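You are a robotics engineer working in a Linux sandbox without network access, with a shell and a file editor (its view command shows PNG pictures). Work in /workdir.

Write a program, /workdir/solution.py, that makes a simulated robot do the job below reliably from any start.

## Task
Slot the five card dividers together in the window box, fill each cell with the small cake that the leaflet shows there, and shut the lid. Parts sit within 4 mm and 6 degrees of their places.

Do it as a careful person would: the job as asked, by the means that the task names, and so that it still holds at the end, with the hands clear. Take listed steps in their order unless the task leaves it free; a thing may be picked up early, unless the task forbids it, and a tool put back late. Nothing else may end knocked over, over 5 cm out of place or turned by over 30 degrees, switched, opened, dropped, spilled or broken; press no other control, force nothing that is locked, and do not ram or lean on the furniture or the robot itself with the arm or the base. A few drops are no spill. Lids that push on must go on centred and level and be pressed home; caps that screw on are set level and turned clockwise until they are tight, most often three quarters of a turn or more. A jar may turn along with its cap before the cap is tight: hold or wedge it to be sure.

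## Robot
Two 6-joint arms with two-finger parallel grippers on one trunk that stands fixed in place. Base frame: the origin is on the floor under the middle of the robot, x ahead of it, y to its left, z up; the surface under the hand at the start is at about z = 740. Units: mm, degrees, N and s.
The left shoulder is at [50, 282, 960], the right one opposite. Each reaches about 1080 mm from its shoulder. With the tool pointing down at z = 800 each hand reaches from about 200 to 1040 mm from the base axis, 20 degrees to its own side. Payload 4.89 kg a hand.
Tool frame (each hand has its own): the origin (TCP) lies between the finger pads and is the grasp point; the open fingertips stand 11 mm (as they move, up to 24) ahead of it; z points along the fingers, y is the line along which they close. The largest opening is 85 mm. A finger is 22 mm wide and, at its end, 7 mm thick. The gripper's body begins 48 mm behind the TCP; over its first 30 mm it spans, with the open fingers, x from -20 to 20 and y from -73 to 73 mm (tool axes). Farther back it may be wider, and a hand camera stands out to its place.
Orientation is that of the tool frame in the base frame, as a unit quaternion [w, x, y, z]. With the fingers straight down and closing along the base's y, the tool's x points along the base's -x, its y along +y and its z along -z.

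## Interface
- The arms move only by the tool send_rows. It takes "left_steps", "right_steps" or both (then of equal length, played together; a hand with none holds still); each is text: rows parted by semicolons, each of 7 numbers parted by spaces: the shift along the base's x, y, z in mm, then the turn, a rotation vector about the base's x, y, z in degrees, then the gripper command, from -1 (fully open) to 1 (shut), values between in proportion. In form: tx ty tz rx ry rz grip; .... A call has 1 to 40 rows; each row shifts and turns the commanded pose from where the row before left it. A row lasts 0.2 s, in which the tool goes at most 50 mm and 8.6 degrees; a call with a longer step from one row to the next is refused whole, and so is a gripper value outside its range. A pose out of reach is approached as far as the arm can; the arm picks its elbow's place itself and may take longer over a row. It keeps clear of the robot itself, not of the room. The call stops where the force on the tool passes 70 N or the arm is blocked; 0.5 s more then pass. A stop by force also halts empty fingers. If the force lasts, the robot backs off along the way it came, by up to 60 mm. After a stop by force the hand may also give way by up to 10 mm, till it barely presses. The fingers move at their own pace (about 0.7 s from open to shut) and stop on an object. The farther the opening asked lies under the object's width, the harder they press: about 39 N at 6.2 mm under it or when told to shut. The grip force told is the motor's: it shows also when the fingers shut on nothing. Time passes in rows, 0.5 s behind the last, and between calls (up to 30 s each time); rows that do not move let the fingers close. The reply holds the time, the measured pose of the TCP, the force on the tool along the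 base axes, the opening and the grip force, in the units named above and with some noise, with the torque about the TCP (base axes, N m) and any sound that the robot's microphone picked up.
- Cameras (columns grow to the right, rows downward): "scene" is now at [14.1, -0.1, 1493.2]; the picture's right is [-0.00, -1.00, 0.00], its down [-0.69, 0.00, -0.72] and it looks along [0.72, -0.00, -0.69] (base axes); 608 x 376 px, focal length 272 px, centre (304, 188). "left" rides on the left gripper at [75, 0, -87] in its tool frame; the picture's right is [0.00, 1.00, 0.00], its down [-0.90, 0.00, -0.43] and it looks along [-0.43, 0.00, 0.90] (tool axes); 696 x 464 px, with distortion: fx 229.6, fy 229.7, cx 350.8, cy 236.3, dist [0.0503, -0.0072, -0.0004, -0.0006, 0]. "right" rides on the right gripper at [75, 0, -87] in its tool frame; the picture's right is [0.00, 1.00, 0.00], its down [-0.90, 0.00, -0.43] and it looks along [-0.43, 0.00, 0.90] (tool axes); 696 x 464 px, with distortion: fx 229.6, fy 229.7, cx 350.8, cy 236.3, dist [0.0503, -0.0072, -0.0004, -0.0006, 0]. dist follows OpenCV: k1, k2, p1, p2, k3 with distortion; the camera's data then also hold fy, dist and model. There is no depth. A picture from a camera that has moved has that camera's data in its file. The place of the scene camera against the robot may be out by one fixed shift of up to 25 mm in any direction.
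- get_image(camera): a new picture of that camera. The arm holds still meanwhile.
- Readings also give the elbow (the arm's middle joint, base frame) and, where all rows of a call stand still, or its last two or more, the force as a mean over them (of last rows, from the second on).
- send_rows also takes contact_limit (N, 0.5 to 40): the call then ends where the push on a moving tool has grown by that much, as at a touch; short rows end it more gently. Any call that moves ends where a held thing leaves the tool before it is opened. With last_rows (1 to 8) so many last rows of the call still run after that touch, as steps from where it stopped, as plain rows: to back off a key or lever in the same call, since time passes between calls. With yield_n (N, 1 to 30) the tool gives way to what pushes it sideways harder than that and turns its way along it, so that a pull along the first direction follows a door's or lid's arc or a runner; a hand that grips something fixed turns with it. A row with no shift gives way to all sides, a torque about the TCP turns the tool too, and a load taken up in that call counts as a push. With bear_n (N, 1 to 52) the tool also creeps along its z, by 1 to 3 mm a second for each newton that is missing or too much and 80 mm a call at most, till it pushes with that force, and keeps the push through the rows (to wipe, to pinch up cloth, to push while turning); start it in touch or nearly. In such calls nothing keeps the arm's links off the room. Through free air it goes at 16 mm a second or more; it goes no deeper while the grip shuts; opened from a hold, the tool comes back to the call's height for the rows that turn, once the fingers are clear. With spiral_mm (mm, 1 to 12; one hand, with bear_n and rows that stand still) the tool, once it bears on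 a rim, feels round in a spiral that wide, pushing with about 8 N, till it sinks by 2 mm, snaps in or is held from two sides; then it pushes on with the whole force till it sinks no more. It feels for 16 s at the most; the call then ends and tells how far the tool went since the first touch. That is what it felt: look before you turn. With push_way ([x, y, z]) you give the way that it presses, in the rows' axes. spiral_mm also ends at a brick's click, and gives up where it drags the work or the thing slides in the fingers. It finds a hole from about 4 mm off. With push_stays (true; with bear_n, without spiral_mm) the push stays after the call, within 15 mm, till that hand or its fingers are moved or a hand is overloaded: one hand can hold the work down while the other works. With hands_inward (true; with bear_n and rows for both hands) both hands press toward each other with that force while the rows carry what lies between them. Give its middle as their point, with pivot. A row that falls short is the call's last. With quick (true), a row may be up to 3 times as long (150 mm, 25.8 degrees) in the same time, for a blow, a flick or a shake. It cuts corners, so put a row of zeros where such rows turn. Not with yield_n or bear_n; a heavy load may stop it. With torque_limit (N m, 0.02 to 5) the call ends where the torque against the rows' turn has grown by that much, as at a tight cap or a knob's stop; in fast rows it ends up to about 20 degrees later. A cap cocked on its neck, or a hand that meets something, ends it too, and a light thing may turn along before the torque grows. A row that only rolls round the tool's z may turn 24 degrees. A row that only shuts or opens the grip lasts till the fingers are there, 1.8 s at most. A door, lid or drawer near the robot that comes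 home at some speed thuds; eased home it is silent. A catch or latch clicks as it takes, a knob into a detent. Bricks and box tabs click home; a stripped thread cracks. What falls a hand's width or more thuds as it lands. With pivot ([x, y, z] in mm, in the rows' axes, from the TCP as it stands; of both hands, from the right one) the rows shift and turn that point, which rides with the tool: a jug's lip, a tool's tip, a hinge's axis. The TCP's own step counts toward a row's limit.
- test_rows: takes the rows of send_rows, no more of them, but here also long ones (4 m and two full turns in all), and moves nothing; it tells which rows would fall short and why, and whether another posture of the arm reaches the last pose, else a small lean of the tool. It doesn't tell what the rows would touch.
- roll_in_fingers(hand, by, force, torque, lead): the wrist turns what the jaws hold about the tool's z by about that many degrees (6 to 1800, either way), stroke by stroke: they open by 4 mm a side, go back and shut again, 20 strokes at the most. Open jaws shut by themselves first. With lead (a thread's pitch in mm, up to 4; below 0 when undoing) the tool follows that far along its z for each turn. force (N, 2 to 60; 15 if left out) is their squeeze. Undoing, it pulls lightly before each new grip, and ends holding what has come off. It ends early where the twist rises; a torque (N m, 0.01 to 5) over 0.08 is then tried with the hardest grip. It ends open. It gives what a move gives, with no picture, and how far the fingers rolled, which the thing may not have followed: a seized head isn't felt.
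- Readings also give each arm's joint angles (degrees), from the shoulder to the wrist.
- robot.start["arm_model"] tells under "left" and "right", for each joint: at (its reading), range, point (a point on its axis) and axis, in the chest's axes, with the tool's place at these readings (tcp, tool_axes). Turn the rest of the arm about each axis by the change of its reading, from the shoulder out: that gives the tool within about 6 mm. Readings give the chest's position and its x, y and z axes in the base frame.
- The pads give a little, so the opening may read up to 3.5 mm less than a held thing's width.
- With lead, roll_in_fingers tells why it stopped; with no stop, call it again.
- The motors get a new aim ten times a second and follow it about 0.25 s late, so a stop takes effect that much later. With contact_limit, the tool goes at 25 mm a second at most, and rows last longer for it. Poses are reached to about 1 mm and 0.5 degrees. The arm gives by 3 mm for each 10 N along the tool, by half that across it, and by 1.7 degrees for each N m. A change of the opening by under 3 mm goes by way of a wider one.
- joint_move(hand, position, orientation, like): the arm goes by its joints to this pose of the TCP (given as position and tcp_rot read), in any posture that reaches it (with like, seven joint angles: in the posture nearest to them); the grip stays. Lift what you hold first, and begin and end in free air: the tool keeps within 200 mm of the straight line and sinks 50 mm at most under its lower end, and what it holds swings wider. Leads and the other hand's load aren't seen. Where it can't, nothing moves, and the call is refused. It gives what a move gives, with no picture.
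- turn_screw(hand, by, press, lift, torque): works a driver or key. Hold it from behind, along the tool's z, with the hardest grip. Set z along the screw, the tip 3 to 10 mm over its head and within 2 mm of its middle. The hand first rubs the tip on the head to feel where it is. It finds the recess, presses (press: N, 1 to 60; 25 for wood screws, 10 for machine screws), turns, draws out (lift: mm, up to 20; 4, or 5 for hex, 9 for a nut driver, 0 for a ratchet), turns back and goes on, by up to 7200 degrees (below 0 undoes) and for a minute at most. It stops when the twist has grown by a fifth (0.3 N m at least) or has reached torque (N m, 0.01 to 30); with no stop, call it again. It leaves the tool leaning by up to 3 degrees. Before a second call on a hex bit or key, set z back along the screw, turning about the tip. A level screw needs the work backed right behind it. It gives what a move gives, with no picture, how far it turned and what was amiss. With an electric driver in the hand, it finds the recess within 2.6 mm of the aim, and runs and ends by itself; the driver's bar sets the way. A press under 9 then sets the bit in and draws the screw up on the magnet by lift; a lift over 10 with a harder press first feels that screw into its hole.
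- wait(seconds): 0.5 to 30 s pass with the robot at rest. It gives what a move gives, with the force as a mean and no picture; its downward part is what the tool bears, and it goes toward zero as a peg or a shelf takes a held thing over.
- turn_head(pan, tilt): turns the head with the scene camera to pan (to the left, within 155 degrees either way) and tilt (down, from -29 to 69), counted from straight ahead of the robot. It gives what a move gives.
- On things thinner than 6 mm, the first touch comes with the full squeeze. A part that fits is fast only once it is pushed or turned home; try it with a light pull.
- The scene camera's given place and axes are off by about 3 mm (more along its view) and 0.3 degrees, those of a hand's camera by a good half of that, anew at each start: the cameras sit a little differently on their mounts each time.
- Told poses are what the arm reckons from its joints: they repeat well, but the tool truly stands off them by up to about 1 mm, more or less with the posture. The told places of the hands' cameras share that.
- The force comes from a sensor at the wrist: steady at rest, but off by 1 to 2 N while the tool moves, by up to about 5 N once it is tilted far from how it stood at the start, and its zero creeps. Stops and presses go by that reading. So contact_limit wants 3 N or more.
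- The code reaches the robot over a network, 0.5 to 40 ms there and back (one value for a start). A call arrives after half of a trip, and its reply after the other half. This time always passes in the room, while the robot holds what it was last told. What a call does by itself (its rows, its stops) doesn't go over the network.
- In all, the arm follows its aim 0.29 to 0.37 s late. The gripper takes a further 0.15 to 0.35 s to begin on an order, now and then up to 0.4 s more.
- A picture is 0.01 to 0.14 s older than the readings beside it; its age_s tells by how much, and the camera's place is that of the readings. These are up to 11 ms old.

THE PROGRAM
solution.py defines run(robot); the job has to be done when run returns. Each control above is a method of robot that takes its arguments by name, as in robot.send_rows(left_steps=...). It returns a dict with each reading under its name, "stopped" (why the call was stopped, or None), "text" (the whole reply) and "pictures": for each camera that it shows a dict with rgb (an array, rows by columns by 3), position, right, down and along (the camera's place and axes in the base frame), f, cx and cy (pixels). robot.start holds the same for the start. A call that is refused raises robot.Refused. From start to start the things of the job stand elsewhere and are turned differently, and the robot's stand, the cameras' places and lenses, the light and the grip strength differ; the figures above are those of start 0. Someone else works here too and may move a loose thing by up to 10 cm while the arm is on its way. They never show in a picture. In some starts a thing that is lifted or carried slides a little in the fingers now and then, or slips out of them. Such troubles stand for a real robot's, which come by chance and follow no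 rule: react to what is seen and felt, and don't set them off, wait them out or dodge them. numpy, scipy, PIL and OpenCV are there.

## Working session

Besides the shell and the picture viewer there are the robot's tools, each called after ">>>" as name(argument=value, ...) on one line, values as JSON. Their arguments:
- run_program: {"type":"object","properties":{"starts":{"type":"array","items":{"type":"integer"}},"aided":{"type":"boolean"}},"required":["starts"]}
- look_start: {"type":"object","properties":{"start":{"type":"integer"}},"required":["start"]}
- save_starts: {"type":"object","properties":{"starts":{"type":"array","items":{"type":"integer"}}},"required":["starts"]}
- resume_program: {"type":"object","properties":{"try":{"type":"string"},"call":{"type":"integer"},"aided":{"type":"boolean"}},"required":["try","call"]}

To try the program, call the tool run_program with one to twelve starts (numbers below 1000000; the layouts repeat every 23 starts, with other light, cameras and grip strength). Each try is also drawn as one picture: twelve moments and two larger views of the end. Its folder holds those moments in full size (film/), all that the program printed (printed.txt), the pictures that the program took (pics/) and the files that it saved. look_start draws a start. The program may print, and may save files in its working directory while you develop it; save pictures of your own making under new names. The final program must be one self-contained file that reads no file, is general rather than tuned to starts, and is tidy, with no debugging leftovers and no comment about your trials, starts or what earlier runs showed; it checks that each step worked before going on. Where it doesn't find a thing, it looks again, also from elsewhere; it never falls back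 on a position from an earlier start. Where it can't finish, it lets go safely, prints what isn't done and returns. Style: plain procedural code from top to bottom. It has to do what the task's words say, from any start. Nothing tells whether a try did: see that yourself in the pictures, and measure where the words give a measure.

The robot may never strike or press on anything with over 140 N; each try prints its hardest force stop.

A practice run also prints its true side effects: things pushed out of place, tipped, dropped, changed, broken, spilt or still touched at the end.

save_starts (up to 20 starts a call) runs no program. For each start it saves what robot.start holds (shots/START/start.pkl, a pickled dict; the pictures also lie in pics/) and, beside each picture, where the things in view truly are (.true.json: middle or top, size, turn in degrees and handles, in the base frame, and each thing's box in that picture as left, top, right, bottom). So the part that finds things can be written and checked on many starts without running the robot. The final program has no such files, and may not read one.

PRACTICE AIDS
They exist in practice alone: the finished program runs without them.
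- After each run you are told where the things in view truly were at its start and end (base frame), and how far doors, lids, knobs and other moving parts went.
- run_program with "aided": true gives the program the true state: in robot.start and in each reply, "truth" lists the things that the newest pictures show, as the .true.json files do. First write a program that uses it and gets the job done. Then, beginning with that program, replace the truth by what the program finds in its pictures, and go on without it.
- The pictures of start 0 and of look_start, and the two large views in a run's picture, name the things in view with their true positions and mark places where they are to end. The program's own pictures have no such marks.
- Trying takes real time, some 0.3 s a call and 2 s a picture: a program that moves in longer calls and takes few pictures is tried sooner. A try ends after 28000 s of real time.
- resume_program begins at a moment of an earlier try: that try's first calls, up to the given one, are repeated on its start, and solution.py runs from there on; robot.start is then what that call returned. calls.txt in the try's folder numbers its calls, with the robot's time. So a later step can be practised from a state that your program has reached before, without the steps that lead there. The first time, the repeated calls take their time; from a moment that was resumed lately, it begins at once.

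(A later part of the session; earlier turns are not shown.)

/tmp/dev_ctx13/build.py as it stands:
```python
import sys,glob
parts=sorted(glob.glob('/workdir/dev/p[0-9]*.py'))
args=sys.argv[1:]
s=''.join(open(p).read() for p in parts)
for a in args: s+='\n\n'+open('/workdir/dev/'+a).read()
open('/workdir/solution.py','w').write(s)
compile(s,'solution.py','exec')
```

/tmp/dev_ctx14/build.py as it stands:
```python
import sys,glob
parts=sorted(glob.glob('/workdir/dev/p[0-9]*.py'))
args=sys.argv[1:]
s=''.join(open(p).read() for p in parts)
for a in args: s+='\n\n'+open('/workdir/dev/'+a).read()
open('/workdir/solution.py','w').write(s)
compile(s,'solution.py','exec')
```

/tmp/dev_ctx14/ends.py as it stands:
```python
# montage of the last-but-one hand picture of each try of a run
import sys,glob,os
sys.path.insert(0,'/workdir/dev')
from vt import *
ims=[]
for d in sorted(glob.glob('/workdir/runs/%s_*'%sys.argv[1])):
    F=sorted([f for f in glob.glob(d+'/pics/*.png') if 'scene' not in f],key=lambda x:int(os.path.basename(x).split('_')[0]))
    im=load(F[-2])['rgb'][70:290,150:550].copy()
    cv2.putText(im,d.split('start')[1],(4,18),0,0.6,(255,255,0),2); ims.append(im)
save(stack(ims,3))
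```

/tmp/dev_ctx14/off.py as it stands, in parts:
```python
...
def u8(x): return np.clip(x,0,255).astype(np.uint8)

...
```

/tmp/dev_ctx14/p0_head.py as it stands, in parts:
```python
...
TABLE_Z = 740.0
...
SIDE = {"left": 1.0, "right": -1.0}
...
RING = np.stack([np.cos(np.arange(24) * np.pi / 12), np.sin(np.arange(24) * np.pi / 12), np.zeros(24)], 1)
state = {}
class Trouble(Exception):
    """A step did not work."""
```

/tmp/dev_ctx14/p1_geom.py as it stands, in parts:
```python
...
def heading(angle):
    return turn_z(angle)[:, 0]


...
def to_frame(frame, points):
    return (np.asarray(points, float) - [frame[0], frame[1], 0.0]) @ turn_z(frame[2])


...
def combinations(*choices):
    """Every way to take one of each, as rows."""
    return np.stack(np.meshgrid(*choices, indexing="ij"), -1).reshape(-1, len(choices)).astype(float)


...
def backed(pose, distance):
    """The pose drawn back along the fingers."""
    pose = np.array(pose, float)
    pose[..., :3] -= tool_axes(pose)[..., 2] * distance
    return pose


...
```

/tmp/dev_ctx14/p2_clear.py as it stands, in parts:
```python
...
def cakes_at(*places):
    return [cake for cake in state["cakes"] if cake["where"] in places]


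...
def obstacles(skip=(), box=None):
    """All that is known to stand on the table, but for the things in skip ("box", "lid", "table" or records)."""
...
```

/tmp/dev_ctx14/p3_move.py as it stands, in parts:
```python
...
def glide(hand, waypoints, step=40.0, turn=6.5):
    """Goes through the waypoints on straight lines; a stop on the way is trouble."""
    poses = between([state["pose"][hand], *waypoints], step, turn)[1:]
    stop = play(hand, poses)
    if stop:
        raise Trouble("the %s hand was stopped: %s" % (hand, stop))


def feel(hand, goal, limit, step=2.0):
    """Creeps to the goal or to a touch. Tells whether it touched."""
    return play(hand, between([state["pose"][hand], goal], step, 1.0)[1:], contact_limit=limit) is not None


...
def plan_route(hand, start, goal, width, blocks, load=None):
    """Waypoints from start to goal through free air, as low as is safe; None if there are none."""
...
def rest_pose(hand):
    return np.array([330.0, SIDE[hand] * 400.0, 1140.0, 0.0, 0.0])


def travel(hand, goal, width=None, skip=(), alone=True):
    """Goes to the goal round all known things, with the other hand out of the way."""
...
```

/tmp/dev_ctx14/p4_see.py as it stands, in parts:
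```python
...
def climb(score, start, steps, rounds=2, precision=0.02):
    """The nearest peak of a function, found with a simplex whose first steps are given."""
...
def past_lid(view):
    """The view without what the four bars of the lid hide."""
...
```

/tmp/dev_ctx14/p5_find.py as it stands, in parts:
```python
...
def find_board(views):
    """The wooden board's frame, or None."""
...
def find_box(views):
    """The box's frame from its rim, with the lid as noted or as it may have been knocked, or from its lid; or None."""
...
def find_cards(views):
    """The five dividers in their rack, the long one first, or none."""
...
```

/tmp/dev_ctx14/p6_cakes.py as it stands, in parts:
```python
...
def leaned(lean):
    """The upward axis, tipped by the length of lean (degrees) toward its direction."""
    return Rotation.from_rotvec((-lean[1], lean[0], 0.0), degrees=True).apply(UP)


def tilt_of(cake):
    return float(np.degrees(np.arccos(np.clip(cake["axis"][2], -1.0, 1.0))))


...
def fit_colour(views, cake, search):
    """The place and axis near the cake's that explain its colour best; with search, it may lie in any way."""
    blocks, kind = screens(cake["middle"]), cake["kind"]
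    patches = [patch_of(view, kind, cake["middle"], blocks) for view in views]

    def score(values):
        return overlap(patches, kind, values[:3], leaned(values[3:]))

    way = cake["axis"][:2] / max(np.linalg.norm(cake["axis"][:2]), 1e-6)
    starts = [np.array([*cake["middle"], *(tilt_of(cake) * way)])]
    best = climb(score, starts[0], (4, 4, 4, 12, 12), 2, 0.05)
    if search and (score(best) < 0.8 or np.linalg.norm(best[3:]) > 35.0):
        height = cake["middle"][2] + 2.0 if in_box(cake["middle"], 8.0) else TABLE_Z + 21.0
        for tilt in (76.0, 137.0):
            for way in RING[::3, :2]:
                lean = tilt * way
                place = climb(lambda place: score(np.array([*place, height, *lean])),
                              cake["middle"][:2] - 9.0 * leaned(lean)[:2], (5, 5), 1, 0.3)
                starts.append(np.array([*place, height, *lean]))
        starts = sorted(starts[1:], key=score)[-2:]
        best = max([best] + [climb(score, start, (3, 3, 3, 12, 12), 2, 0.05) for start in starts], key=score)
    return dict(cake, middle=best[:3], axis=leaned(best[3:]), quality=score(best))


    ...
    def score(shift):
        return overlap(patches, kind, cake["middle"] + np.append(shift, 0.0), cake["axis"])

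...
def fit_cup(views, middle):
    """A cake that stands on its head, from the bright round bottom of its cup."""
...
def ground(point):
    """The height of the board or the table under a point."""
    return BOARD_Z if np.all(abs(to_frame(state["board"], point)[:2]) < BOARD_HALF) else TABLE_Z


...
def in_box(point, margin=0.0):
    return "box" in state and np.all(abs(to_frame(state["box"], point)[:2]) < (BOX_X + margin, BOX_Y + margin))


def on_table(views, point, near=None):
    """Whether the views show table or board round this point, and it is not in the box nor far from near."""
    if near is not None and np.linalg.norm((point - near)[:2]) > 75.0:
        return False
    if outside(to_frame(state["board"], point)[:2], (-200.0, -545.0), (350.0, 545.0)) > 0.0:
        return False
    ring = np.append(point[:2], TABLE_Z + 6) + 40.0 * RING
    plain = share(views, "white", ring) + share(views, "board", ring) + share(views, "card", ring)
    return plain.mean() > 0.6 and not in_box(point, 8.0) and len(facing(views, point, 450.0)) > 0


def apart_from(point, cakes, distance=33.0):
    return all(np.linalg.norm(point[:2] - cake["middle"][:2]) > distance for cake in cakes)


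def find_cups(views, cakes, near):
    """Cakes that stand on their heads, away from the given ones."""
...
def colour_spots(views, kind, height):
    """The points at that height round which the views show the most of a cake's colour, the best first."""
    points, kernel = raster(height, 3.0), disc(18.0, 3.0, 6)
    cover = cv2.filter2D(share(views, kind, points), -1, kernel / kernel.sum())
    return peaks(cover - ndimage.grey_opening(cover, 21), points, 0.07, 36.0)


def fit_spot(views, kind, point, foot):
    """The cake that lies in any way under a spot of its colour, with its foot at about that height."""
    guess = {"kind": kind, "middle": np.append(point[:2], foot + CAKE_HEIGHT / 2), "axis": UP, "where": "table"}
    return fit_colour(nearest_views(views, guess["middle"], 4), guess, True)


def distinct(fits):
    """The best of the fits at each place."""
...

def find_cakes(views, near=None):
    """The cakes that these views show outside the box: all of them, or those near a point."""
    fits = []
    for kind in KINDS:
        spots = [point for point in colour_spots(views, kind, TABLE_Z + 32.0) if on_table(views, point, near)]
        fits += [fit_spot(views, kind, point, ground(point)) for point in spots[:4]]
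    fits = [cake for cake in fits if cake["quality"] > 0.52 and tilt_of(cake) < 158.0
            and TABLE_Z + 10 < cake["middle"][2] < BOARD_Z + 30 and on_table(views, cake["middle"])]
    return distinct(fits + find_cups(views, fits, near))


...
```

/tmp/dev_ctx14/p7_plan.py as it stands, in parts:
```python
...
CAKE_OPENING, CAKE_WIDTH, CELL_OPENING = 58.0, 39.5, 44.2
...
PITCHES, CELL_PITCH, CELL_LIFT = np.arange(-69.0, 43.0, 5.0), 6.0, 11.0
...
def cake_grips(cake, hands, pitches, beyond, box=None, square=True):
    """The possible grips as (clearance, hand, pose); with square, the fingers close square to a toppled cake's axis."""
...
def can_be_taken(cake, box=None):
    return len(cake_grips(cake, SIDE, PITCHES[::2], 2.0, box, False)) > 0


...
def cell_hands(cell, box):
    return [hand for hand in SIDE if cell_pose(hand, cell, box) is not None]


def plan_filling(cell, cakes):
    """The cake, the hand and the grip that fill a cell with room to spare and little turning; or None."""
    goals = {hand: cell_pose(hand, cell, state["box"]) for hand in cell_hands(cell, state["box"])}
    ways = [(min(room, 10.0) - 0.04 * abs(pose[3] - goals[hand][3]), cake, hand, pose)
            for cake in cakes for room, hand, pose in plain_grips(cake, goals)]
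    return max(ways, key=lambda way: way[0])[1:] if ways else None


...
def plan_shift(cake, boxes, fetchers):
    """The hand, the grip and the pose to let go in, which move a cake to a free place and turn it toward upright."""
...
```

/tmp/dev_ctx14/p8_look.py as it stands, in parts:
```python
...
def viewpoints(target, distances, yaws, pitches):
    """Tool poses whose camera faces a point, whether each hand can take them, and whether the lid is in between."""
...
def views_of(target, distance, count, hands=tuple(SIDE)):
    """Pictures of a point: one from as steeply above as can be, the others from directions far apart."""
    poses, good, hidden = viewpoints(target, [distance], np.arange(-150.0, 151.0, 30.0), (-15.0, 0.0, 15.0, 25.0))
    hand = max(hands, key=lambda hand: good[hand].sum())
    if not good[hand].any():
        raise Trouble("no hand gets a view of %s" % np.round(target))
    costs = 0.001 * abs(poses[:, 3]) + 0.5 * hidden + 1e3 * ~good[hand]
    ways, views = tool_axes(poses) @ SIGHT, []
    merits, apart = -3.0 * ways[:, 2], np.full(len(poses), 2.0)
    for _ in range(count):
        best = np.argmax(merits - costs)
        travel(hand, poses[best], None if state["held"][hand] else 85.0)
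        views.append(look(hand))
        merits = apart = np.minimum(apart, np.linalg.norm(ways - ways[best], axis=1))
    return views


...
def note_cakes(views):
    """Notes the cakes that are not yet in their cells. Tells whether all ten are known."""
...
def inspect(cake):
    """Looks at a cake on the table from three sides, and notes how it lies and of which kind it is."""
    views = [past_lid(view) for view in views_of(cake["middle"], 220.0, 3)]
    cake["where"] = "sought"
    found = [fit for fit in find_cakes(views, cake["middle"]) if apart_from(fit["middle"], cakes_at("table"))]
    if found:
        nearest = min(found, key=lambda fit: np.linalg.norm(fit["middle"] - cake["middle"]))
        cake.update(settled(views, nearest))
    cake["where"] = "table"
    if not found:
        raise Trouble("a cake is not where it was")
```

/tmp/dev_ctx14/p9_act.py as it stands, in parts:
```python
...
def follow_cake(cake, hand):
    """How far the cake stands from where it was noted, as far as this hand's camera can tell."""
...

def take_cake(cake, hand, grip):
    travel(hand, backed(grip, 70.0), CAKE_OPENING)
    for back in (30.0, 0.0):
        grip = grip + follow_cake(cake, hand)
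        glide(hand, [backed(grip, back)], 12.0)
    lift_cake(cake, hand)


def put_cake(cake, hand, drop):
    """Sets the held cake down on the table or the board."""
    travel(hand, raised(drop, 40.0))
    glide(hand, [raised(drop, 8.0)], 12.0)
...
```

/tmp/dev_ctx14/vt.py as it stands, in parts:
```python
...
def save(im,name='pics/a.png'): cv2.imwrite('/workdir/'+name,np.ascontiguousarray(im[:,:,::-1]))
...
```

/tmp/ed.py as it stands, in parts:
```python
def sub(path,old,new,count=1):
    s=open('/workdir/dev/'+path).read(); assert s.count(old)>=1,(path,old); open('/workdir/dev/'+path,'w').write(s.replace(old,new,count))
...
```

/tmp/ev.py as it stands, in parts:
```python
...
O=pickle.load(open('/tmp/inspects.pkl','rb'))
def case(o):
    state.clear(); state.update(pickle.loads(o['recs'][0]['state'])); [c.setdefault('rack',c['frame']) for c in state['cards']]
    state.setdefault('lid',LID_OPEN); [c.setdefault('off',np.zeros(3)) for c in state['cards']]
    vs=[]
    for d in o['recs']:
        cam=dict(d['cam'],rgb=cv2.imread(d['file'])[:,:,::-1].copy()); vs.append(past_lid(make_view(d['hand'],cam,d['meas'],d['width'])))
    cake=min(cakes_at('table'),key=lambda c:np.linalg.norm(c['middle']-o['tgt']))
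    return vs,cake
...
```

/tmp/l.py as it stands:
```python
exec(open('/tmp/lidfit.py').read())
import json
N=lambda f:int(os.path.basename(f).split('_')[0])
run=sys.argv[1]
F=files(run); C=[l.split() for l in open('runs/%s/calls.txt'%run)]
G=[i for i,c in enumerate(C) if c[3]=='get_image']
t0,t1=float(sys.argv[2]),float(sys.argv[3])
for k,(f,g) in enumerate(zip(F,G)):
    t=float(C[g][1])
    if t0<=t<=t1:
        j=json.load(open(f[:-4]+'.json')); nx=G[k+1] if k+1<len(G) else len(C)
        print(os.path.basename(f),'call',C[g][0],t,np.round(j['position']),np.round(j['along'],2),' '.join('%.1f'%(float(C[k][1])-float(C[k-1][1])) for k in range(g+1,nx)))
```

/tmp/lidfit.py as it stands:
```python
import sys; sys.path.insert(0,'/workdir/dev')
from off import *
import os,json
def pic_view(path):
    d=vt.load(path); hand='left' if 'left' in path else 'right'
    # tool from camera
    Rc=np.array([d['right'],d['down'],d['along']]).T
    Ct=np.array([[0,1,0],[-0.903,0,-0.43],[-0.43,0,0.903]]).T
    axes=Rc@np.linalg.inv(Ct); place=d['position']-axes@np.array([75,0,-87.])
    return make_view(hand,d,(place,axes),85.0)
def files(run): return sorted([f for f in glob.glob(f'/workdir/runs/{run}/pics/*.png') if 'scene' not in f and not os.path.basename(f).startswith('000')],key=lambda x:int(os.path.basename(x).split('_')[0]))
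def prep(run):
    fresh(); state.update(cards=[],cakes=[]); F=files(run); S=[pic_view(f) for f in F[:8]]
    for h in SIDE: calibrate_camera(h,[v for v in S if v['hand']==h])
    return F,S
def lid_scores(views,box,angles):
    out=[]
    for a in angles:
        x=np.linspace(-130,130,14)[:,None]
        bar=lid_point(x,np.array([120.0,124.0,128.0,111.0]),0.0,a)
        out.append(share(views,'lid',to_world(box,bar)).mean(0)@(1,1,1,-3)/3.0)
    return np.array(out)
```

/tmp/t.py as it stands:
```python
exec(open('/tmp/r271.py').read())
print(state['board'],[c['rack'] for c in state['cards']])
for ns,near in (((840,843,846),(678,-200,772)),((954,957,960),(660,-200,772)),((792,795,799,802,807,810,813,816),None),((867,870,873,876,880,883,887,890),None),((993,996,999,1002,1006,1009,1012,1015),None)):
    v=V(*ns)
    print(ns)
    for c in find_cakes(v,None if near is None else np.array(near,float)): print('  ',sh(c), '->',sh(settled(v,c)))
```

```bash
cd /workdir && cat /tmp/ed.py && cat > /tmp/e1.py <<'E'
exec(open('/tmp/ed.py').read())
sub('p6_cakes.py','''    starts = [np.array([*cake["middle"], *(tilt_of(cake) * way)])]
    best = climb(score, starts[0], (4, 4, 4, 12, 12), 2, 0.05)
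    if search and (score(best) < 0.8 or np.linalg.norm(best[3:]) > 35.0):
        height = cake["middle"][2] + 2.0 if in_box(cake["middle"], 8.0) else TABLE_Z + 21.0
        for tilt in (76.0, 137.0):
            for way in RING[::3, :2]:
                lean = tilt * way
                place = climb(lambda place: score(np.array([*place, height, *lean])),
                              cake["middle"][:2] - 9.0 * leaned(lean)[:2], (5, 5), 1, 0.3)
                starts.append(np.array([*place, height, *lean]))
        starts = sorted(starts[1:], key=score)[-2:]
        best = max([best] + [climb(score, start, (3, 3, 3, 12, 12), 2, 0.05) for start in starts], key=score)
''','''    best = climb(score, np.array([*cake["middle"], *(tilt_of(cake) * way)]), (4, 4, 4, 12, 12), 2, 0.05)
    if search and (score(best) < 0.8 or np.linalg.norm(best[3:]) > 35.0):
        heights = {ground(cake["middle"] + 25.0 * way) + 21.0 for way in RING[::3]}
        heights = [cake["middle"][2] + 2.0] if in_box(cake["middle"], 8.0) else sorted(heights)
        for height, tilt in combinations(heights, (76.0, 137.0)):
            starts = []
            for lean in tilt * RING[::3, :2]:
                place = climb(lambda place: score(np.array([*place, height, *lean])),
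                              cake["middle"][:2] - 9.0 * leaned(lean)[:2], (5, 5), 1, 0.3)
                starts.append(np.array([*place, height, *lean]))
            fits = [climb(score, start, (3, 3, 3, 12, 12), 2, 0.05) for start in sorted(starts, key=score)[-2:]]
            best = max([best] + fits, key=score)
''')
sub('p6_cakes.py','''def find_cakes(views, near=None):
    """The cakes that these views show outside the box: all of them, or those near a point."""
    fits = []
''','''def find_cakes(views, sought=None):
    """The cakes that these views show outside the box: all of them, or those near where one was noted."""
    near = sought["middle"] if sought else None
    fits = [fit_colour(views, sought, False)] if sought and sought["kind"] else []
''')
sub('p8_look.py','find_cakes(views, cake["middle"])','find_cakes(views, cake)')
sub('p8_look.py','''    poses, good, hidden = viewpoints(target, [distance], np.arange(-150.0, 151.0, 30.0), (-15.0, 0.0, 15.0, 25.0))
    hand = max(hands, key=lambda hand: good[hand].sum())
    if not good[hand].any():
        raise Trouble("no hand gets a view of %s" % np.round(target))
''','''    for farther in (0.0, 40.0, 80.0, 120.0, 160.0):
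        pitches = (-15.0, 0.0, 15.0, 25.0) + ((7.0, 35.0) if farther else ())
        poses, good, hidden = viewpoints(target, [distance + farther], np.arange(-150.0, 151.0, 30.0), pitches)
        hand = max(hands, key=lambda hand: good[hand].sum())
        if good[hand].any():
            break
    else:
        raise Trouble("no hand gets a view of %s" % np.round(target))
''')
sub('p9_act.py','''def take_cake(cake, hand, grip):
    travel(hand, backed(grip, 70.0), CAKE_OPENING)
    for back in (30.0, 0.0):
        grip = grip + follow_cake(cake, hand)
        glide(hand, [backed(grip, back)], 12.0)
''','''def take_cake(cake, hand, grip):
    """Comes to a cake in two steps, with a look before each; round a toppled one the fingers feel their way."""
    travel(hand, backed(grip, 70.0), CAKE_OPENING)
    for back in (30.0, 0.0):
        grip = grip + follow_cake(cake, hand)
        goal = backed(grip, back)
        if tilt_of(cake) < 40.0:
            glide(hand, [goal], 12.0)
        elif feel(hand, goal, 4.0, 1.2) and np.linalg.norm(state["pose"][hand][:3] - goal[:3]) > 4.0:
            raise Trouble("the fingers do not get round a cake")
''')
E
python3 /tmp/e1.py && grep -n "def combinations" -A6 dev/p1_geom.py && grep -n "^RING" dev/*.py; sed -i 's/np.array(near,float)/dict(kind=None,middle=np.array(near,float))/' /tmp/t.py; python3 /tmp/t.py;  (OMP_NUM_THREADS=1 python3 /tmp/ev.py 80 170 1 0 > /tmp/n0.txt & OMP_NUM_THREADS=1 python3 /tmp/ev.py 80 170 1 1 > /tmp/n1.txt; wait); cat /tmp/n0.txt /tmp/n1.txt
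```

```text
def sub(path,old,new,count=1):
    s=open('/workdir/dev/'+path).read(); assert s.count(old)>=1,(path,old); open('/workdir/dev/'+path,'w').write(s.replace(old,new,count))
def cut(path,start,end,new):
    s=open('/workdir/dev/'+path).read(); i=s.index(start); j=s.index(end,i+1) if end else len(s); open('/workdir/dev/'+path,'w').write(s[:i]+new+s[j:])
47:def combinations(*choices):
48-    """Every way to take one of each, as rows."""
49-    return np.stack(np.meshgrid(*choices, indexing="ij"), -1).reshape(-1, len(choices)).astype(float)
50-
51-
52-def tool_axes(poses):
53-    """Rotation matrices, whose columns are the tool's axes, of one tool pose or of many."""
dev/p0_head.py:27:RING = np.stack([np.cos(np.arange(24) * np.pi / 12), np.sin(np.arange(24) * np.pi / 12), np.zeros(24)], 1)
[777.5  81.5   0. ] [array([ 776.81, -108.09,   -0.44]), array([ 701.52, -145.51,   -0.44]), array([ 701.22, -183.51,   -0.44]), array([ 700.93, -221.51,   -0.44]), array([ 700.64, -259.51,   -0.44])]
(840, 843, 846)
   yam mid [ 678.51 -198.8   773.74] axis [-0.62  0.38 -0.69] tilt 133 q 0.83 -> yam mid [ 678.51 -198.8   773.74] axis [-0.62  0.38 -0.69] tilt 133 q 0.83
(954, 957, 960)
   yam mid [ 661.3  -199.25  777.08] axis [-0.77  0.11 -0.63] tilt 129 q 0.77 -> yam mid [ 661.3  -199.25  777.08] axis [-0.77  0.11 -0.63] tilt 129 q 0.77
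(792, 795, 799, 802, 807, 810, 813, 816)
   yam mid [ 678.58 -199.39  774.31] axis [-0.64  0.34 -0.68] tilt 133 q 0.74 -> yam mid [ 678.58 -199.39  774.31] axis [-0.64  0.34 -0.68] tilt 133 q 0.74
(867, 870, 873, 876, 880, 883, 887, 890)
   yam mid [ 661.21 -199.99  777.48] axis [-0.77  0.11 -0.62] tilt 129 q 0.71 -> yam mid [ 661.21 -199.99  777.48] axis [-0.77  0.11 -0.62] tilt 129 q 0.71
(993, 996, 999, 1002, 1006, 1009, 1012, 1015)
   yam mid [ 661.06 -200.16  777.73] axis [-0.77  0.14 -0.62] tilt 129 q 0.71 -> yam mid [ 661.06 -200.16  777.73] axis [-0.77  0.14 -0.62] tilt 129 q 0.71
026_start107 169 choco [1024.  281.  761.] tilt 137 | prior 2 t144 | err 0.5 t138 q0.73 1.4s 
026_start107 197 choco [849. 279. 773.] tilt 136 | prior 1 t139 | err 1.1 t139 q0.68 1.3s 
026_start107 601 yam c [ 727. -515.  761.] tilt 136 | prior 14 t180 | err 14.0 t180 q0.36 0.9s LOST
029_start130 210 choco [1024.  281.  761.] tilt 137 | prior 2 t143 | err 1.8 t136 q0.72 1.4s 
029_start130 245 choco [849. 277. 773.] tilt 136 | prior 1 t138 | err 1.3 t138 q0.74 1.4s 
035_start14 89 choco [917. 429. 761.] tilt 95 | prior 0 t81 | err 1.0 t99 q0.81 1.6s 
035_start5 31 sesam [1014.  470.  761.] tilt 137 | prior 3 t143 | err 1.6 t137 q0.84 1.2s 
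037_start168 1220 sesam [722. 152. 776.] tilt 97 | prior 4 t110 | err 3.9 t110 q0.76 0.8s LOST
037_start176 215 choco [1024.  281.  761.] tilt 137 | prior 1 t139 | err 0.7 t135 q0.75 1.5s 
037_start176 248 choco [826. 257. 773.] tilt 136 | prior 1 t140 | err 1.3 t137 q0.73 1.3s 
059_start212 294 sesam [1014.  470.  761.] tilt 137 | prior 4 t147 | err 2.8 t143 q0.80 1.3s 
061_start245 284 choco [847. 299. 773.] tilt 136 | prior 4 t137 | err 0.4 t136 q0.72 1.4s 
026_start107 191 choco [849. 279. 773.] tilt 136 | prior 4 t138 | err 1.3 t140 q0.68 1.4s 
026_start107 382 sesam [863. -92. 773.] tilt 136 | prior 4 t180 | err 5.1 t132 q0.66 1.3s BAD
026_start97 221 sesam [1014.  470.  761.] tilt 137 | prior 4 t139 | err 0.7 t136 q0.86 1.5s 
029_start130 235 choco [849. 277. 773.] tilt 136 | prior 4 t136 | err 1.4 t138 q0.73 1.3s 
029_start139 495 cocon [ 807. -310.  761.] tilt 136 | prior 2 t136 | err 1.8 t135 q0.71 1.6s 
035_start17 138 steam [919. 325. 761.] tilt 95 | prior 0 t73 | err 3.0 t89 q0.77 1.1s 
037_start166 331 sesam [1014.  470.  761.] tilt 137 | prior 3 t143 | err 0.8 t139 q0.82 1.2s 
037_start168 1486 sesam [720. 152. 776.] tilt 97 | prior 3 t109 | err 3.5 t109 q0.76 0.9s LOST
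037_start176 239 choco [826. 257. 773.] tilt 136 | prior 3 t136 | err 1.6 t140 q0.77 1.3s 
041_start188 819 yam c [ 799. -189.  773.] tilt 95 | prior 7 t110 | err 2.7 t98 q0.81 1.4s 
061_start245 257 choco [1024.  281.  761.] tilt 137 | prior 1 t139 | err 1.3 t137 q0.69 1.5s 
061_start245 293 choco [847. 299. 773.] tilt 136 | prior 0 t136 | err 0.7 t136 q0.72 1.6s 
```

```bash
cd /workdir && python3 /tmp/l.py 067_start270 380 900 | cut -c1-130 | head -50
```

```text
287_left.png call 250 394.1 [893. 419. 979.] [ 0.09 -0.16 -0.98] 3.8 0.8
290_left.png call 253 398.8 [771. 347. 927.] [ 0.67  0.39 -0.64] 2.6 0.8
294_left.png call 256 402.2 [894. 276. 927.] [ 0.    0.77 -0.64] 6.6 0.8
297_left.png call 259 409.6 [952. 295. 928.] [ 0.39 -0.67 -0.64] 0.8 0.9
300_left.png call 262 411.3 [952. 296. 926.] [ 0.39 -0.67 -0.64] 0.8 0.8
303_left.png call 265 413.0 [951. 295. 928.] [ 0.38 -0.67 -0.64] 2.9 0.8
306_left.png call 268 416.7 [942. 315. 856.] [ 0.44 -0.76 -0.48] 1.0 2.0 0.8 2.9 0.8
313_left.png call 274 424.2 [ 651.  380. 1082.] [ 0.58 -0.   -0.81] 1.6 0.9
316_left.png call 277 426.7 [ 801.  380. 1082.] [ 0.58 -0.   -0.81] 2.2 0.8
319_left.png call 280 429.8 [ 791.  120. 1082.] [ 0.58  0.   -0.81] 1.6 0.8
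322_left.png call 283 432.2 [ 651.  119. 1082.] [ 0.58  0.   -0.81] 3.5 3.0 0.8
326_right.png call 287 439.6 [ 650. -381. 1084.] [ 0.58  0.   -0.82] 1.6 0.8
329_right.png call 290 442.0 [ 800. -380. 1084.] [ 0.58 -0.   -0.81] 2.3 0.8
332_right.png call 293 445.1 [ 790. -121. 1084.] [ 0.58  0.   -0.81] 1.7 0.8
336_right.png call 296 447.6 [ 650. -121. 1083.] [ 0.58  0.   -0.81] 12.0 4.2 0.8
340_left.png call 300 464.6 [790.  80. 976.] [ 0.16  0.1  -0.98] 4.3 4.2 0.9
345_right.png call 304 474.0 [782. -10. 978.] [ 0.16 -0.09 -0.98] 1.8 0.9
348_right.png call 307 476.7 [777. -99. 977.] [ 0.18 -0.   -0.98] 4.5 4.3 0.8
352_left.png call 311 486.3 [ 784.   -9. 1016.] [ 0.09  0.16 -0.98] 3.1 0.8
355_left.png call 314 490.2 [636.  -9. 962.] [ 0.77  0.   -0.64] 3.6 0.9
358_left.png call 317 494.7 [784. 139. 962.] [ 0.   -0.77 -0.64] 0.9 0.9 3.6 0.8
364_left.png call 322 500.9 [ 651.  380. 1082.] [ 0.58 -0.   -0.81] 1.7 0.8
367_left.png call 325 503.4 [ 801.  380. 1082.] [ 0.58  0.   -0.81] 2.3 0.8
370_left.png call 328 506.5 [ 791.  120. 1083.] [ 0.58  0.   -0.81] 1.6 0.9
373_left.png call 331 509.0 [ 650.  120. 1082.] [ 0.58  0.   -0.81] 3.4 3.2 0.8
377_right.png call 335 516.4 [ 650. -380. 1084.] [ 0.58 -0.   -0.81] 1.7 0.8
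380_right.png call 338 518.9 [ 799. -380. 1084.] [ 0.58  0.   -0.81] 2.3 0.8
383_right.png call 341 522.0 [ 790. -120. 1083.] [ 0.58 -0.   -0.81] 1.6 0.9
386_right.png call 344 524.5 [ 650. -121. 1084.] [ 0.58  0.   -0.81] 11.6 4.3 1.0 0.8
392_left.png call 349 542.2 [789.  79. 976.] [ 0.16  0.09 -0.98] 4.3 4.2 0.8
396_right.png call 353 551.5 [783. -10. 977.] [ 0.16 -0.09 -0.98] 1.9 0.8
399_right.png call 356 554.2 [778. -99. 977.] [ 0.18 -0.   -0.98] 3.0 0.8
402_right.png call 359 558.0 [ 783.   -9. 1017.] [ 0.09 -0.16 -0.98] 3.0 0.9
405_right.png call 362 561.9 [635. -10. 964.] [ 0.77 -0.   -0.64] 3.6 0.8
409_right.png call 365 566.4 [ 783. -158.  963.] [ 0.    0.77 -0.63] 0.9 0.8 4.1 3.0 0.8
415_left.png call 371 576.0 [ 652.  380. 1083.] [ 0.58  0.   -0.82] 1.7 0.8
418_left.png call 374 578.5 [ 800.  380. 1082.] [ 0.58 -0.   -0.81] 2.3 0.8
421_left.png call 377 581.6 [ 791.  120. 1083.] [ 0.58  0.   -0.81] 1.6 0.9
424_left.png call 380 584.1 [ 651.  120. 1082.] [ 0.58 -0.   -0.81] 3.4 1.0 3.1 0.8
429_right.png call 385 592.4 [ 650. -380. 1085.] [ 0.58 -0.   -0.82] 1.6 0.9
432_right.png call 388 594.9 [ 800. -380. 1084.] [ 0.58 -0.   -0.82] 2.2 0.8
436_right.png call 391 597.9 [ 789. -121. 1084.] [ 0.58 -0.   -0.81] 1.7 0.8
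439_right.png call 394 600.4 [ 650. -120. 1084.] [ 0.58 -0.   -0.81] 10.5 1.0 4.3 0.8
444_left.png call 399 617.0 [789.  81. 977.] [ 0.16  0.09 -0.98] 4.3 1.0 4.2 0.8
449_right.png call 404 627.3 [782. -10. 978.] [ 0.16 -0.09 -0.98] 1.9 0.8
453_right.png call 407 630.0 [777. -99. 978.] [ 0.18 -0.01 -0.98] 3.0 0.8
456_right.png call 410 633.8 [ 783.  -10. 1017.] [ 0.09 -0.16 -0.98] 3.1 0.8
459_right.png call 413 637.7 [635. -10. 963.] [ 0.77 -0.   -0.64] 3.6 0.8
462_right.png call 416 642.2 [ 784. -157.  964.] [-0.    0.77 -0.64] 0.9 0.9 4.0 3.2 0.8
468_left.png call 422 652.0 [ 651.  380. 1083.] [ 0.58  0.   -0.82] 1.6 0.9
```

```bash
cd /workdir && cat > /tmp/r270.py <<'E'
exec(open('/tmp/lidfit.py').read())
import off
N=lambda f:int(os.path.basename(f).split('_')[0])
F,S=prep('067_start270'); P={N(f):f for f in F}
state['missed']=[]; state['held']={h:None for h in SIDE}
state['board']=find_board(S); state['box']=find_box(S); state['cards']=find_cards(S)
for c in state['cards']: c['where']='box'
V=lambda *ns:[pic_view(P[n]) for n in ns]
v=V(313,316,319,322,326,329,332,336)
state['box']=np.array([785,-10,-93.]); print(find_box(v)); t0=time.time(); print(note_cakes(v),time.time()-t0)
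state['kinds']=[k for k in ('steamed','sesame','coconut','chocolate','yam') for _ in range(2)]
def sh(c): return '%s mid %s axis %s tilt %.0f q %.2f'%(c['kind'],c['middle'],c['axis'],tilt_of(c),c['quality'])
E
cat > /tmp/t2.py <<'E'
exec(open('/tmp/r270.py').read())
for c in state['cakes']: print(sh(c),can_be_taken(c))
c=min(state['cakes'],key=lambda c:np.linalg.norm(c['middle']-(1006,100,759)))
state['pose']={h:rest_pose(h) for h in SIDE}; state['width']={h:85.0 for h in SIDE}
def trav(hand,goal,width=None,*a,**k):
    r=plan_route(hand,state['pose'][hand],goal,85.0,obstacles()); print('  travel',hand,goal,None if r is None else len(r)); state['pose'][hand]=goal
off.travel=trav; off.look=lambda h:None
views_of(c['middle'],220.0,3)
for cell in (0,1):
    print(cell,cell_hands(cell,state['box']),plan_filling(cell,[c]))
t0=time.time(); print(plan_shift(c,[state['box']],cell_hands(1,state['box'])),time.time()-t0)
print([(round(r,1),h,p) for r,h,p in cake_grips(c,SIDE,PITCHES,2.0)][:20])
E
python3 /tmp/t2.py
```

```text
[783.6   -9.65 -93.58]
True 6.7425696849823
sesame mid [915.08 219.31 771.  ] axis [0. 0. 1.] tilt 0 q 0.87 True
chocolate mid [664.01 163.48 771.  ] axis [0. 0. 1.] tilt 0 q 0.84 True
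chocolate mid [764.4  275.29 771.  ] axis [0. 0. 1.] tilt 0 q 0.85 True
yam mid [ 933.84 -315.08  771.  ] axis [0. 0. 1.] tilt 0 q 0.84 True
yam mid [ 653.6  -178.31  771.  ] axis [0. 0. 1.] tilt 0 q 0.82 True
sesame mid [ 975.5 -461.3  759. ] axis [0. 0. 1.] tilt 0 q 0.81 True
steamed mid [890.96 417.05 759.  ] axis [0. 0. 1.] tilt 0 q 0.77 True
coconut mid [788.07 201.37 771.  ] axis [0. 0. 1.] tilt 0 q 0.75 True
coconut mid [ 777.34 -469.38  759.  ] axis [0. 0. 1.] tilt 0 q 0.74 True
None mid [1004.22   99.57  759.  ] axis [-0. -0. -1.] tilt 180 q 0.48 True
  travel left [961.28 124.37 955.67 150.   -15.  ] 1
  travel left [901.36 158.96 923.4  -30.    35.  ] 5
  travel left [960.01 176.15 941.53 -60.    25.  ] 5
0 ['left', 'right'] None
1 ['left', 'right'] None
('left', array([1001.04,  111.47,  769.7 ,  105.  ,  -49.  ]), array([707.39, 393.31, 769.7 , -15.  , -49.  ])) 0.22130036354064941
[(np.float64(6.5), 'left', array([999.97, 115.45, 770.94, 105.  , -54.  ])), (np.float64(7.4), 'left', array([1000.25,  114.38,  772.33,  105.  ,  -49.  ]))]
```

```bash
cd /workdir && cat > /tmp/sv.py <<'E'
exec(open('/tmp/lidfit.py').read())
import off
src=open('/tmp/dev_ctx14/p6_cakes.py').read(); old=dict(vars(off)); exec(src,old)
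runs=sorted(os.path.basename(d) for d in glob.glob('runs/067_*')+glob.glob('runs/064_*'))[int(sys.argv[1])::2]
for run in runs:
    F,S=prep(run); state['board']=find_board(S); b=find_box(S)
    if b is None or state['board'] is None: print(run,'no box'); continue
    state['box']=b; state['cards']=find_cards(S) or []
    v=[past_lid(x) for x in S]
    t0=time.time(); A=old['find_cakes'](v); t1=time.time(); B=find_cakes(v); t2=time.time()
    msg=[]
    for c in B:
        a=min(A,key=lambda a:np.linalg.norm(a['middle']-c['middle'])); d=np.linalg.norm(a['middle']-c['middle'])
        if d>2.5 or a['kind']!=c['kind'] or abs(tilt_of(a)-tilt_of(c))>15: msg.append('\n    new %s %s t%.0f q%.2f  old %s %s t%.0f q%.2f'%(c['kind'],c['middle'],tilt_of(c),c['quality'],a['kind'],a['middle'],tilt_of(a),a['quality']))
    print(run,len(A),len(B),'%.1f %.1f'%(t1-t0,t2-t1),*msg,flush=True)
E
(OMP_NUM_THREADS=1 python3 /tmp/sv.py 0 > /tmp/s0.txt 2>&1 & OMP_NUM_THREADS=1 python3 /tmp/sv.py 1 > /tmp/s1.txt 2>&1; wait); cat /tmp/s0.txt /tmp/s1.txt
```

```text
064_start248 9 9 3.5 3.3
064_start250 10 10 3.0 3.2
064_start252 10 10 3.9 4.5
064_start254 10 10 3.4 4.1
064_start256 10 10 3.1 3.3
064_start258 10 10 3.7 4.7
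067_start260 10 10 4.2 5.2
067_start262 10 10 3.1 4.2
067_start264 10 10 3.5 3.9
067_start266 10 10 3.7 4.7
067_start268 10 10 3.6 5.2
067_start270 10 10 3.4 4.0
064_start249 10 10 4.0 5.5
064_start251 10 10 2.9 3.3
064_start253 10 10 3.6 5.4
064_start255 10 10 3.2 4.0
064_start257 10 10 3.1 3.6
064_start259 10 10 3.3 3.8
067_start261 10 10 3.4 4.6
067_start263 10 10 3.6 4.9
067_start265 10 10 3.5 4.1
067_start267 10 10 3.4 4.1
067_start269 10 10 3.2 3.7
067_start271 9 9 3.5 4.5
```

```bash
cd /workdir && (OMP_NUM_THREADS=1 python3 /tmp/ev.py 0 79 4 0 > /tmp/n0.txt & OMP_NUM_THREADS=1 python3 /tmp/ev.py 0 79 4 1 > /tmp/n1.txt; wait); cat /tmp/n0.txt /tmp/n1.txt | wc -l; cat /tmp/n0.txt /tmp/n1.txt | grep -E 'BAD|LOST|skip'; (OMP_NUM_THREADS=1 python3 /tmp/ev.py 171 180 1 0 > /tmp/n0.txt & OMP_NUM_THREADS=1 python3 /tmp/ev.py 171 180 1 1 > /tmp/n1.txt; wait); cat /tmp/n0.txt /tmp/n1.txt | wc -l; cat /tmp/n0.txt /tmp/n1.txt | grep -E 'BAD|LOST|skip'
```

```text
123
53
041_start181 373 cocon [996. 396. 759.] tilt 180 | prior 2 t180 | err 1.9 t180 q0.39 0.8s LOST
```

```bash
cd /workdir && grep -n -A12 "^ 37[0-9] " runs/041_start181/log.txt | cut -c1-170 | head -40; cat runs/041_start181/printed.txt; cat > /tmp/t3.py <<'E'
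exec(open('/tmp/ev.py').read().split("if __name__")[0])
o=[o for o in O if o['run']=='041_start181' and o['recs'][0]['n']==373][0]
vs,cake=case(o); print(cake)
print([ (c['kind'],c['middle'],c['quality']) for c in find_cakes(vs,cake)])
src=open('/tmp/dev_ctx14/p6_cakes.py').read(); old=dict(vars(off)); exec(src,old)
print([ (c['kind'],c['middle'],c['quality']) for c in old['find_cakes'](vs,cake['middle'])])
print(fit_cup(vs,cake['middle']))
save(np.hstack([u8(v['rgb'])[60:400,140:560] for v in vs]))
E
python3 /tmp/t3.py
```

```text
Trouble: the fingers closed on no cake
Trouble: a cake is not where it was
{'kind': None, 'middle': array([995.11, 394.32, 759.  ]), 'axis': array([-0., -0., -1.]), 'where': 'table', 'quality': np.float32(0.39219344)}
[]
[]
{'kind': None, 'middle': array([994.11, 393.02, 759.  ]), 'axis': array([-0., -0., -1.]), 'where': 'table', 'quality': np.float32(0.24669632)}
```

View /workdir/pics/a.png

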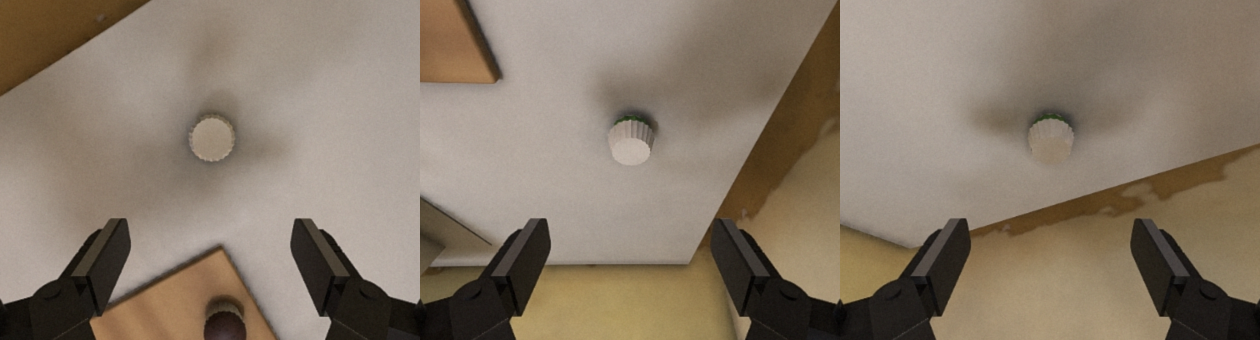

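```bash
cd /workdir && cat > /tmp/t4.py <<'E'
exec(open('/tmp/ev.py').read().split("if __name__")[0])
rng=np.random.default_rng(0); neg=[]; pos=[]
for o in O[int(sys.argv[1])::12]:
    vs,cake=case(o)
    for k in range(6):
        a=rng.uniform(0,360); p=cake['middle']+rng.uniform(45,80)*heading(a); p[2]=ground(p)+19
        if apart_from(p,cakes_at('table'),40) and not in_box(p,25): neg.append(fit_cup(vs,p)['quality'])
for o in [o for o in O if o['true']['tilt']>170][int(sys.argv[1])//6::2]:
    vs,cake=case(o); pos.append(fit_cup(vs,cake['middle'])['quality'])
print(len(neg),np.sort(neg)[-8:]); print(np.sort(pos)[:8])
E
(OMP_NUM_THREADS=1 python3 /tmp/t4.py 0 & OMP_NUM_THREADS=1 python3 /tmp/t4.py 6; wait)
```

```text
238 [0.06 0.06 0.06 0.06 0.06 0.06 0.08 0.09]
[0.28 0.28 0.34 0.36 0.36 0.37 0.4  0.4 ]
242 [0.06 0.06 0.06 0.07 0.07 0.07 0.09 0.12]
[0.25 0.27 0.29 0.35 0.38 0.41 0.41 0.42]
```

```bash
cd /workdir && cat > /tmp/e2.py <<'E'
exec(open('/tmp/ed.py').read())
sub('p6_cakes.py','''    return distinct(fits + find_cups(views, fits, near))
''','''    cups = [fit_cup(views, near)] if sought and not sought["kind"] and apart_from(near, fits) else []
    return distinct(fits + find_cups(views, fits, near) + [cup for cup in cups if cup["quality"] > 0.19])
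''')
E
python3 /tmp/e2.py; (OMP_NUM_THREADS=1 python3 /tmp/ev.py 110 180 1 0 > /tmp/n0.txt & OMP_NUM_THREADS=1 python3 /tmp/ev.py 110 180 1 1 > /tmp/n1.txt; wait); cat /tmp/n0.txt /tmp/n1.txt | wc -l; cat /tmp/n0.txt /tmp/n1.txt | grep -E 'BAD|LOST|skip'; python3 dev/build.py && awk 'length>120' solution.py; cp solution.py /tmp/solution_068.py; python3 dev/ends.py 067
```

```text
72
026_start107 382 sesam [863. -92. 773.] tilt 136 | prior 4 t180 | err 5.1 t132 q0.66 1.2s BAD
026_start107 601 yam c [ 727. -515.  761.] tilt 136 | prior 14 t180 | err 9.3 t180 q0.23 0.8s BAD
```

View /workdir/pics/a.png

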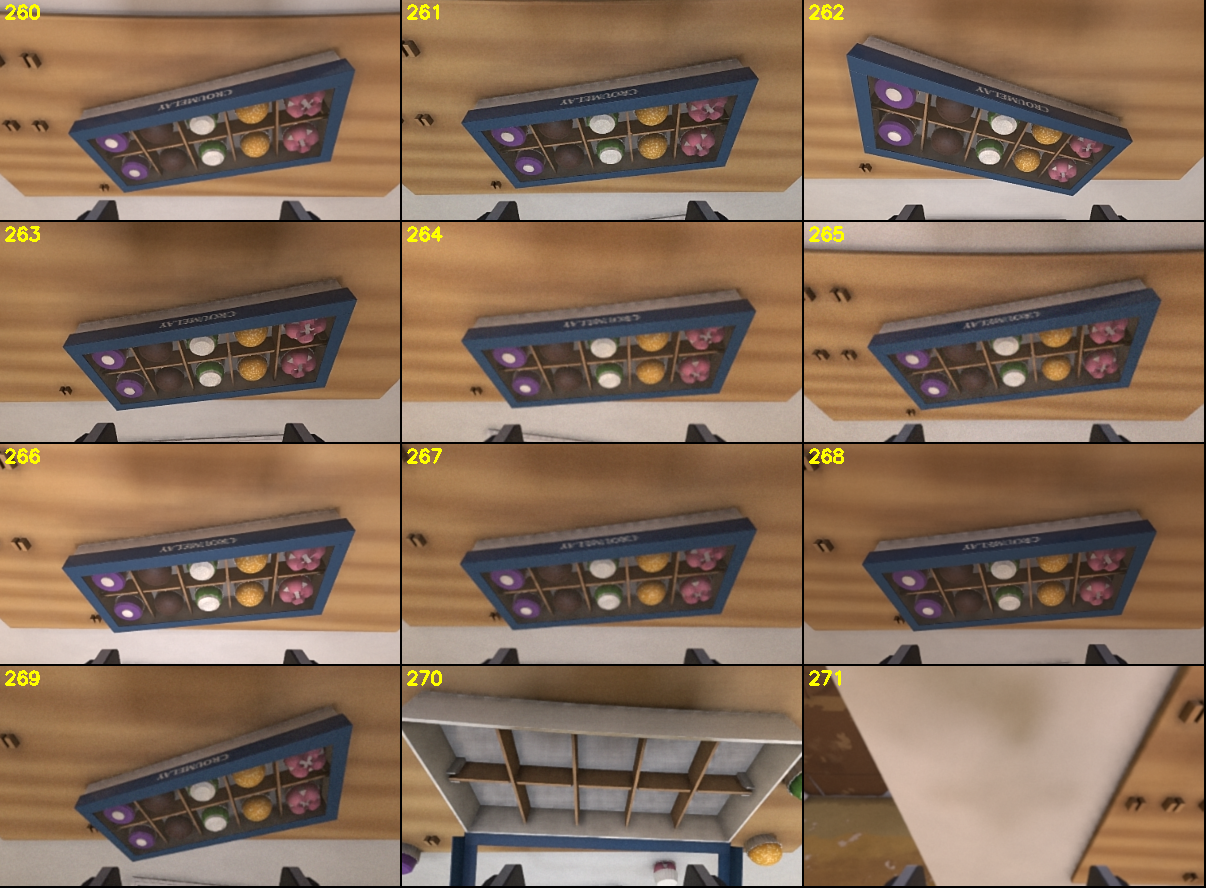

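```bash
cd /workdir && cat > /tmp/t3.py <<'E'
exec(open('/tmp/ev.py').read().split("if __name__")[0])
o=[o for o in O if o['run']=='026_start107' and o['recs'][0]['n']==601][0]
vs,cake=case(o); print(cake,state['board'])
for p in colour_spots(vs,'yam',TABLE_Z+32):
    print(p,on_table(vs,p,cake['middle']),to_frame(state['board'],p))
    f=fit_spot(vs,'yam',p,ground(p)); print(f['middle'],tilt_of(f),f['quality'],on_table(vs,f['middle']))
save(np.hstack([u8(v['rgb'])[60:400,140:560] for v in vs]))
E
python3 /tmp/t3.py
```

```text
{'kind': None, 'middle': array([ 716.04, -506.45,  759.  ]), 'axis': array([-0., -0., -1.]), 'where': 'table', 'quality': np.float32(0.3595297)} [786.5  30.5  -0. ]
[ 851. -259.  772.] False [  64.5 -289.5  772. ]
[ 851.85 -261.08  770.83] 1.8394372753242527 0.8025172 True
[ 740. -520.  772.] False [ -46.5 -550.5  772. ]
[ 727.8  -514.15  760.98] 133.76201620260224 0.5778085 True
```

View /workdir/pics/a.png

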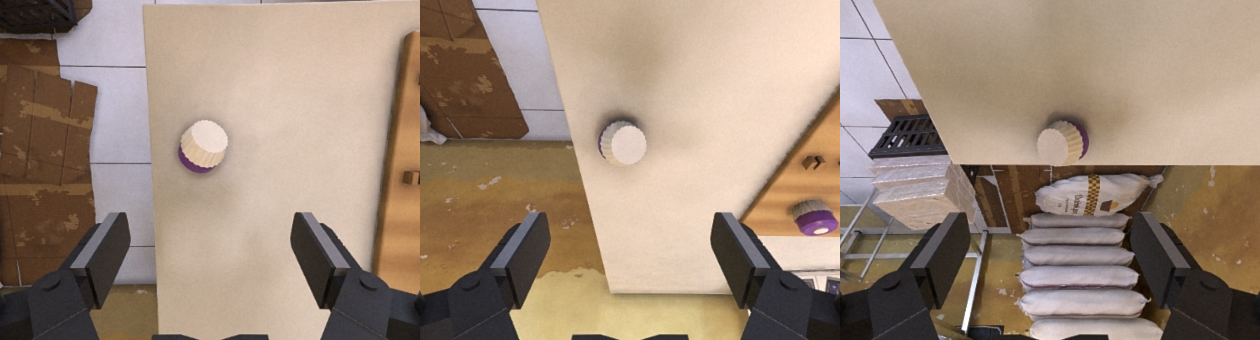

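```bash
cd /workdir && cat > /tmp/e3.py <<'E'
exec(open('/tmp/ed.py').read())
sub('p6_cakes.py','(-200.0, -545.0), (350.0, 545.0)','(-200.0, -578.0), (350.0, 578.0)')
E
python3 /tmp/e3.py; grep -n "def raster" -A8 dev/p*.py; (OMP_NUM_THREADS=1 python3 /tmp/sv.py 0 > /tmp/s0.txt 2>&1 & OMP_NUM_THREADS=1 python3 /tmp/sv.py 1 > /tmp/s1.txt 2>&1; wait); cat /tmp/s0.txt /tmp/s1.txt
```

```text
dev/p5_find.py:5:def raster(height, pitch):
dev/p5_find.py-6-    """Points of a level grid over the table."""
dev/p5_find.py-7-    x, y = np.meshgrid(np.arange(560.0, 1150.0, pitch), np.arange(-640.0, 640.0, pitch), indexing="ij")
dev/p5_find.py-8-    return np.stack([x, y, np.full_like(x, height)], -1)
dev/p5_find.py-9-
dev/p5_find.py-10-
dev/p5_find.py-11-def mean_grey(views, points):
dev/p5_find.py-12-    """The brightness at these points as a mean over the views that see them, the nearer ones counting more."""
dev/p5_find.py-13-    total, count = 0.0, 1e-6
064_start248 9 9 3.8 4.3
064_start250 10 10 3.6 4.5
064_start252 10 10 4.4 5.5
064_start254 10 10 3.8 4.3
064_start256 10 10 3.4 4.1
064_start258 10 10 3.8 5.6
067_start260 10 10 4.3 6.0
067_start262 10 10 3.7 4.8
067_start264 10 10 4.0 5.1
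067_start266 10 10 4.0 5.4
067_start268 10 10 3.8 5.1
067_start270 10 10 3.5 4.5
064_start249 10 11 4.6 7.4 
    new sesame [859.15 648.18 774.82] t55 q0.52  old steamed [915.78 459.65 758.9 ] t2 q0.77
064_start251 10 10 3.5 4.5
064_start253 10 11 4.0 7.3 
    new sesame [862.93 660.39 765.15] t47 q0.56  old steamed [887.62 464.53 758.49] t2 q0.77
064_start255 10 10 3.7 4.7
064_start257 10 10 3.8 4.7
064_start259 10 10 3.6 5.0
067_start261 10 10 3.8 5.1
067_start263 10 10 3.9 5.6
067_start265 10 10 4.0 4.4
067_start267 10 10 3.9 5.1
067_start269 10 10 3.5 4.5
067_start271 9 9 3.5 4.8
```

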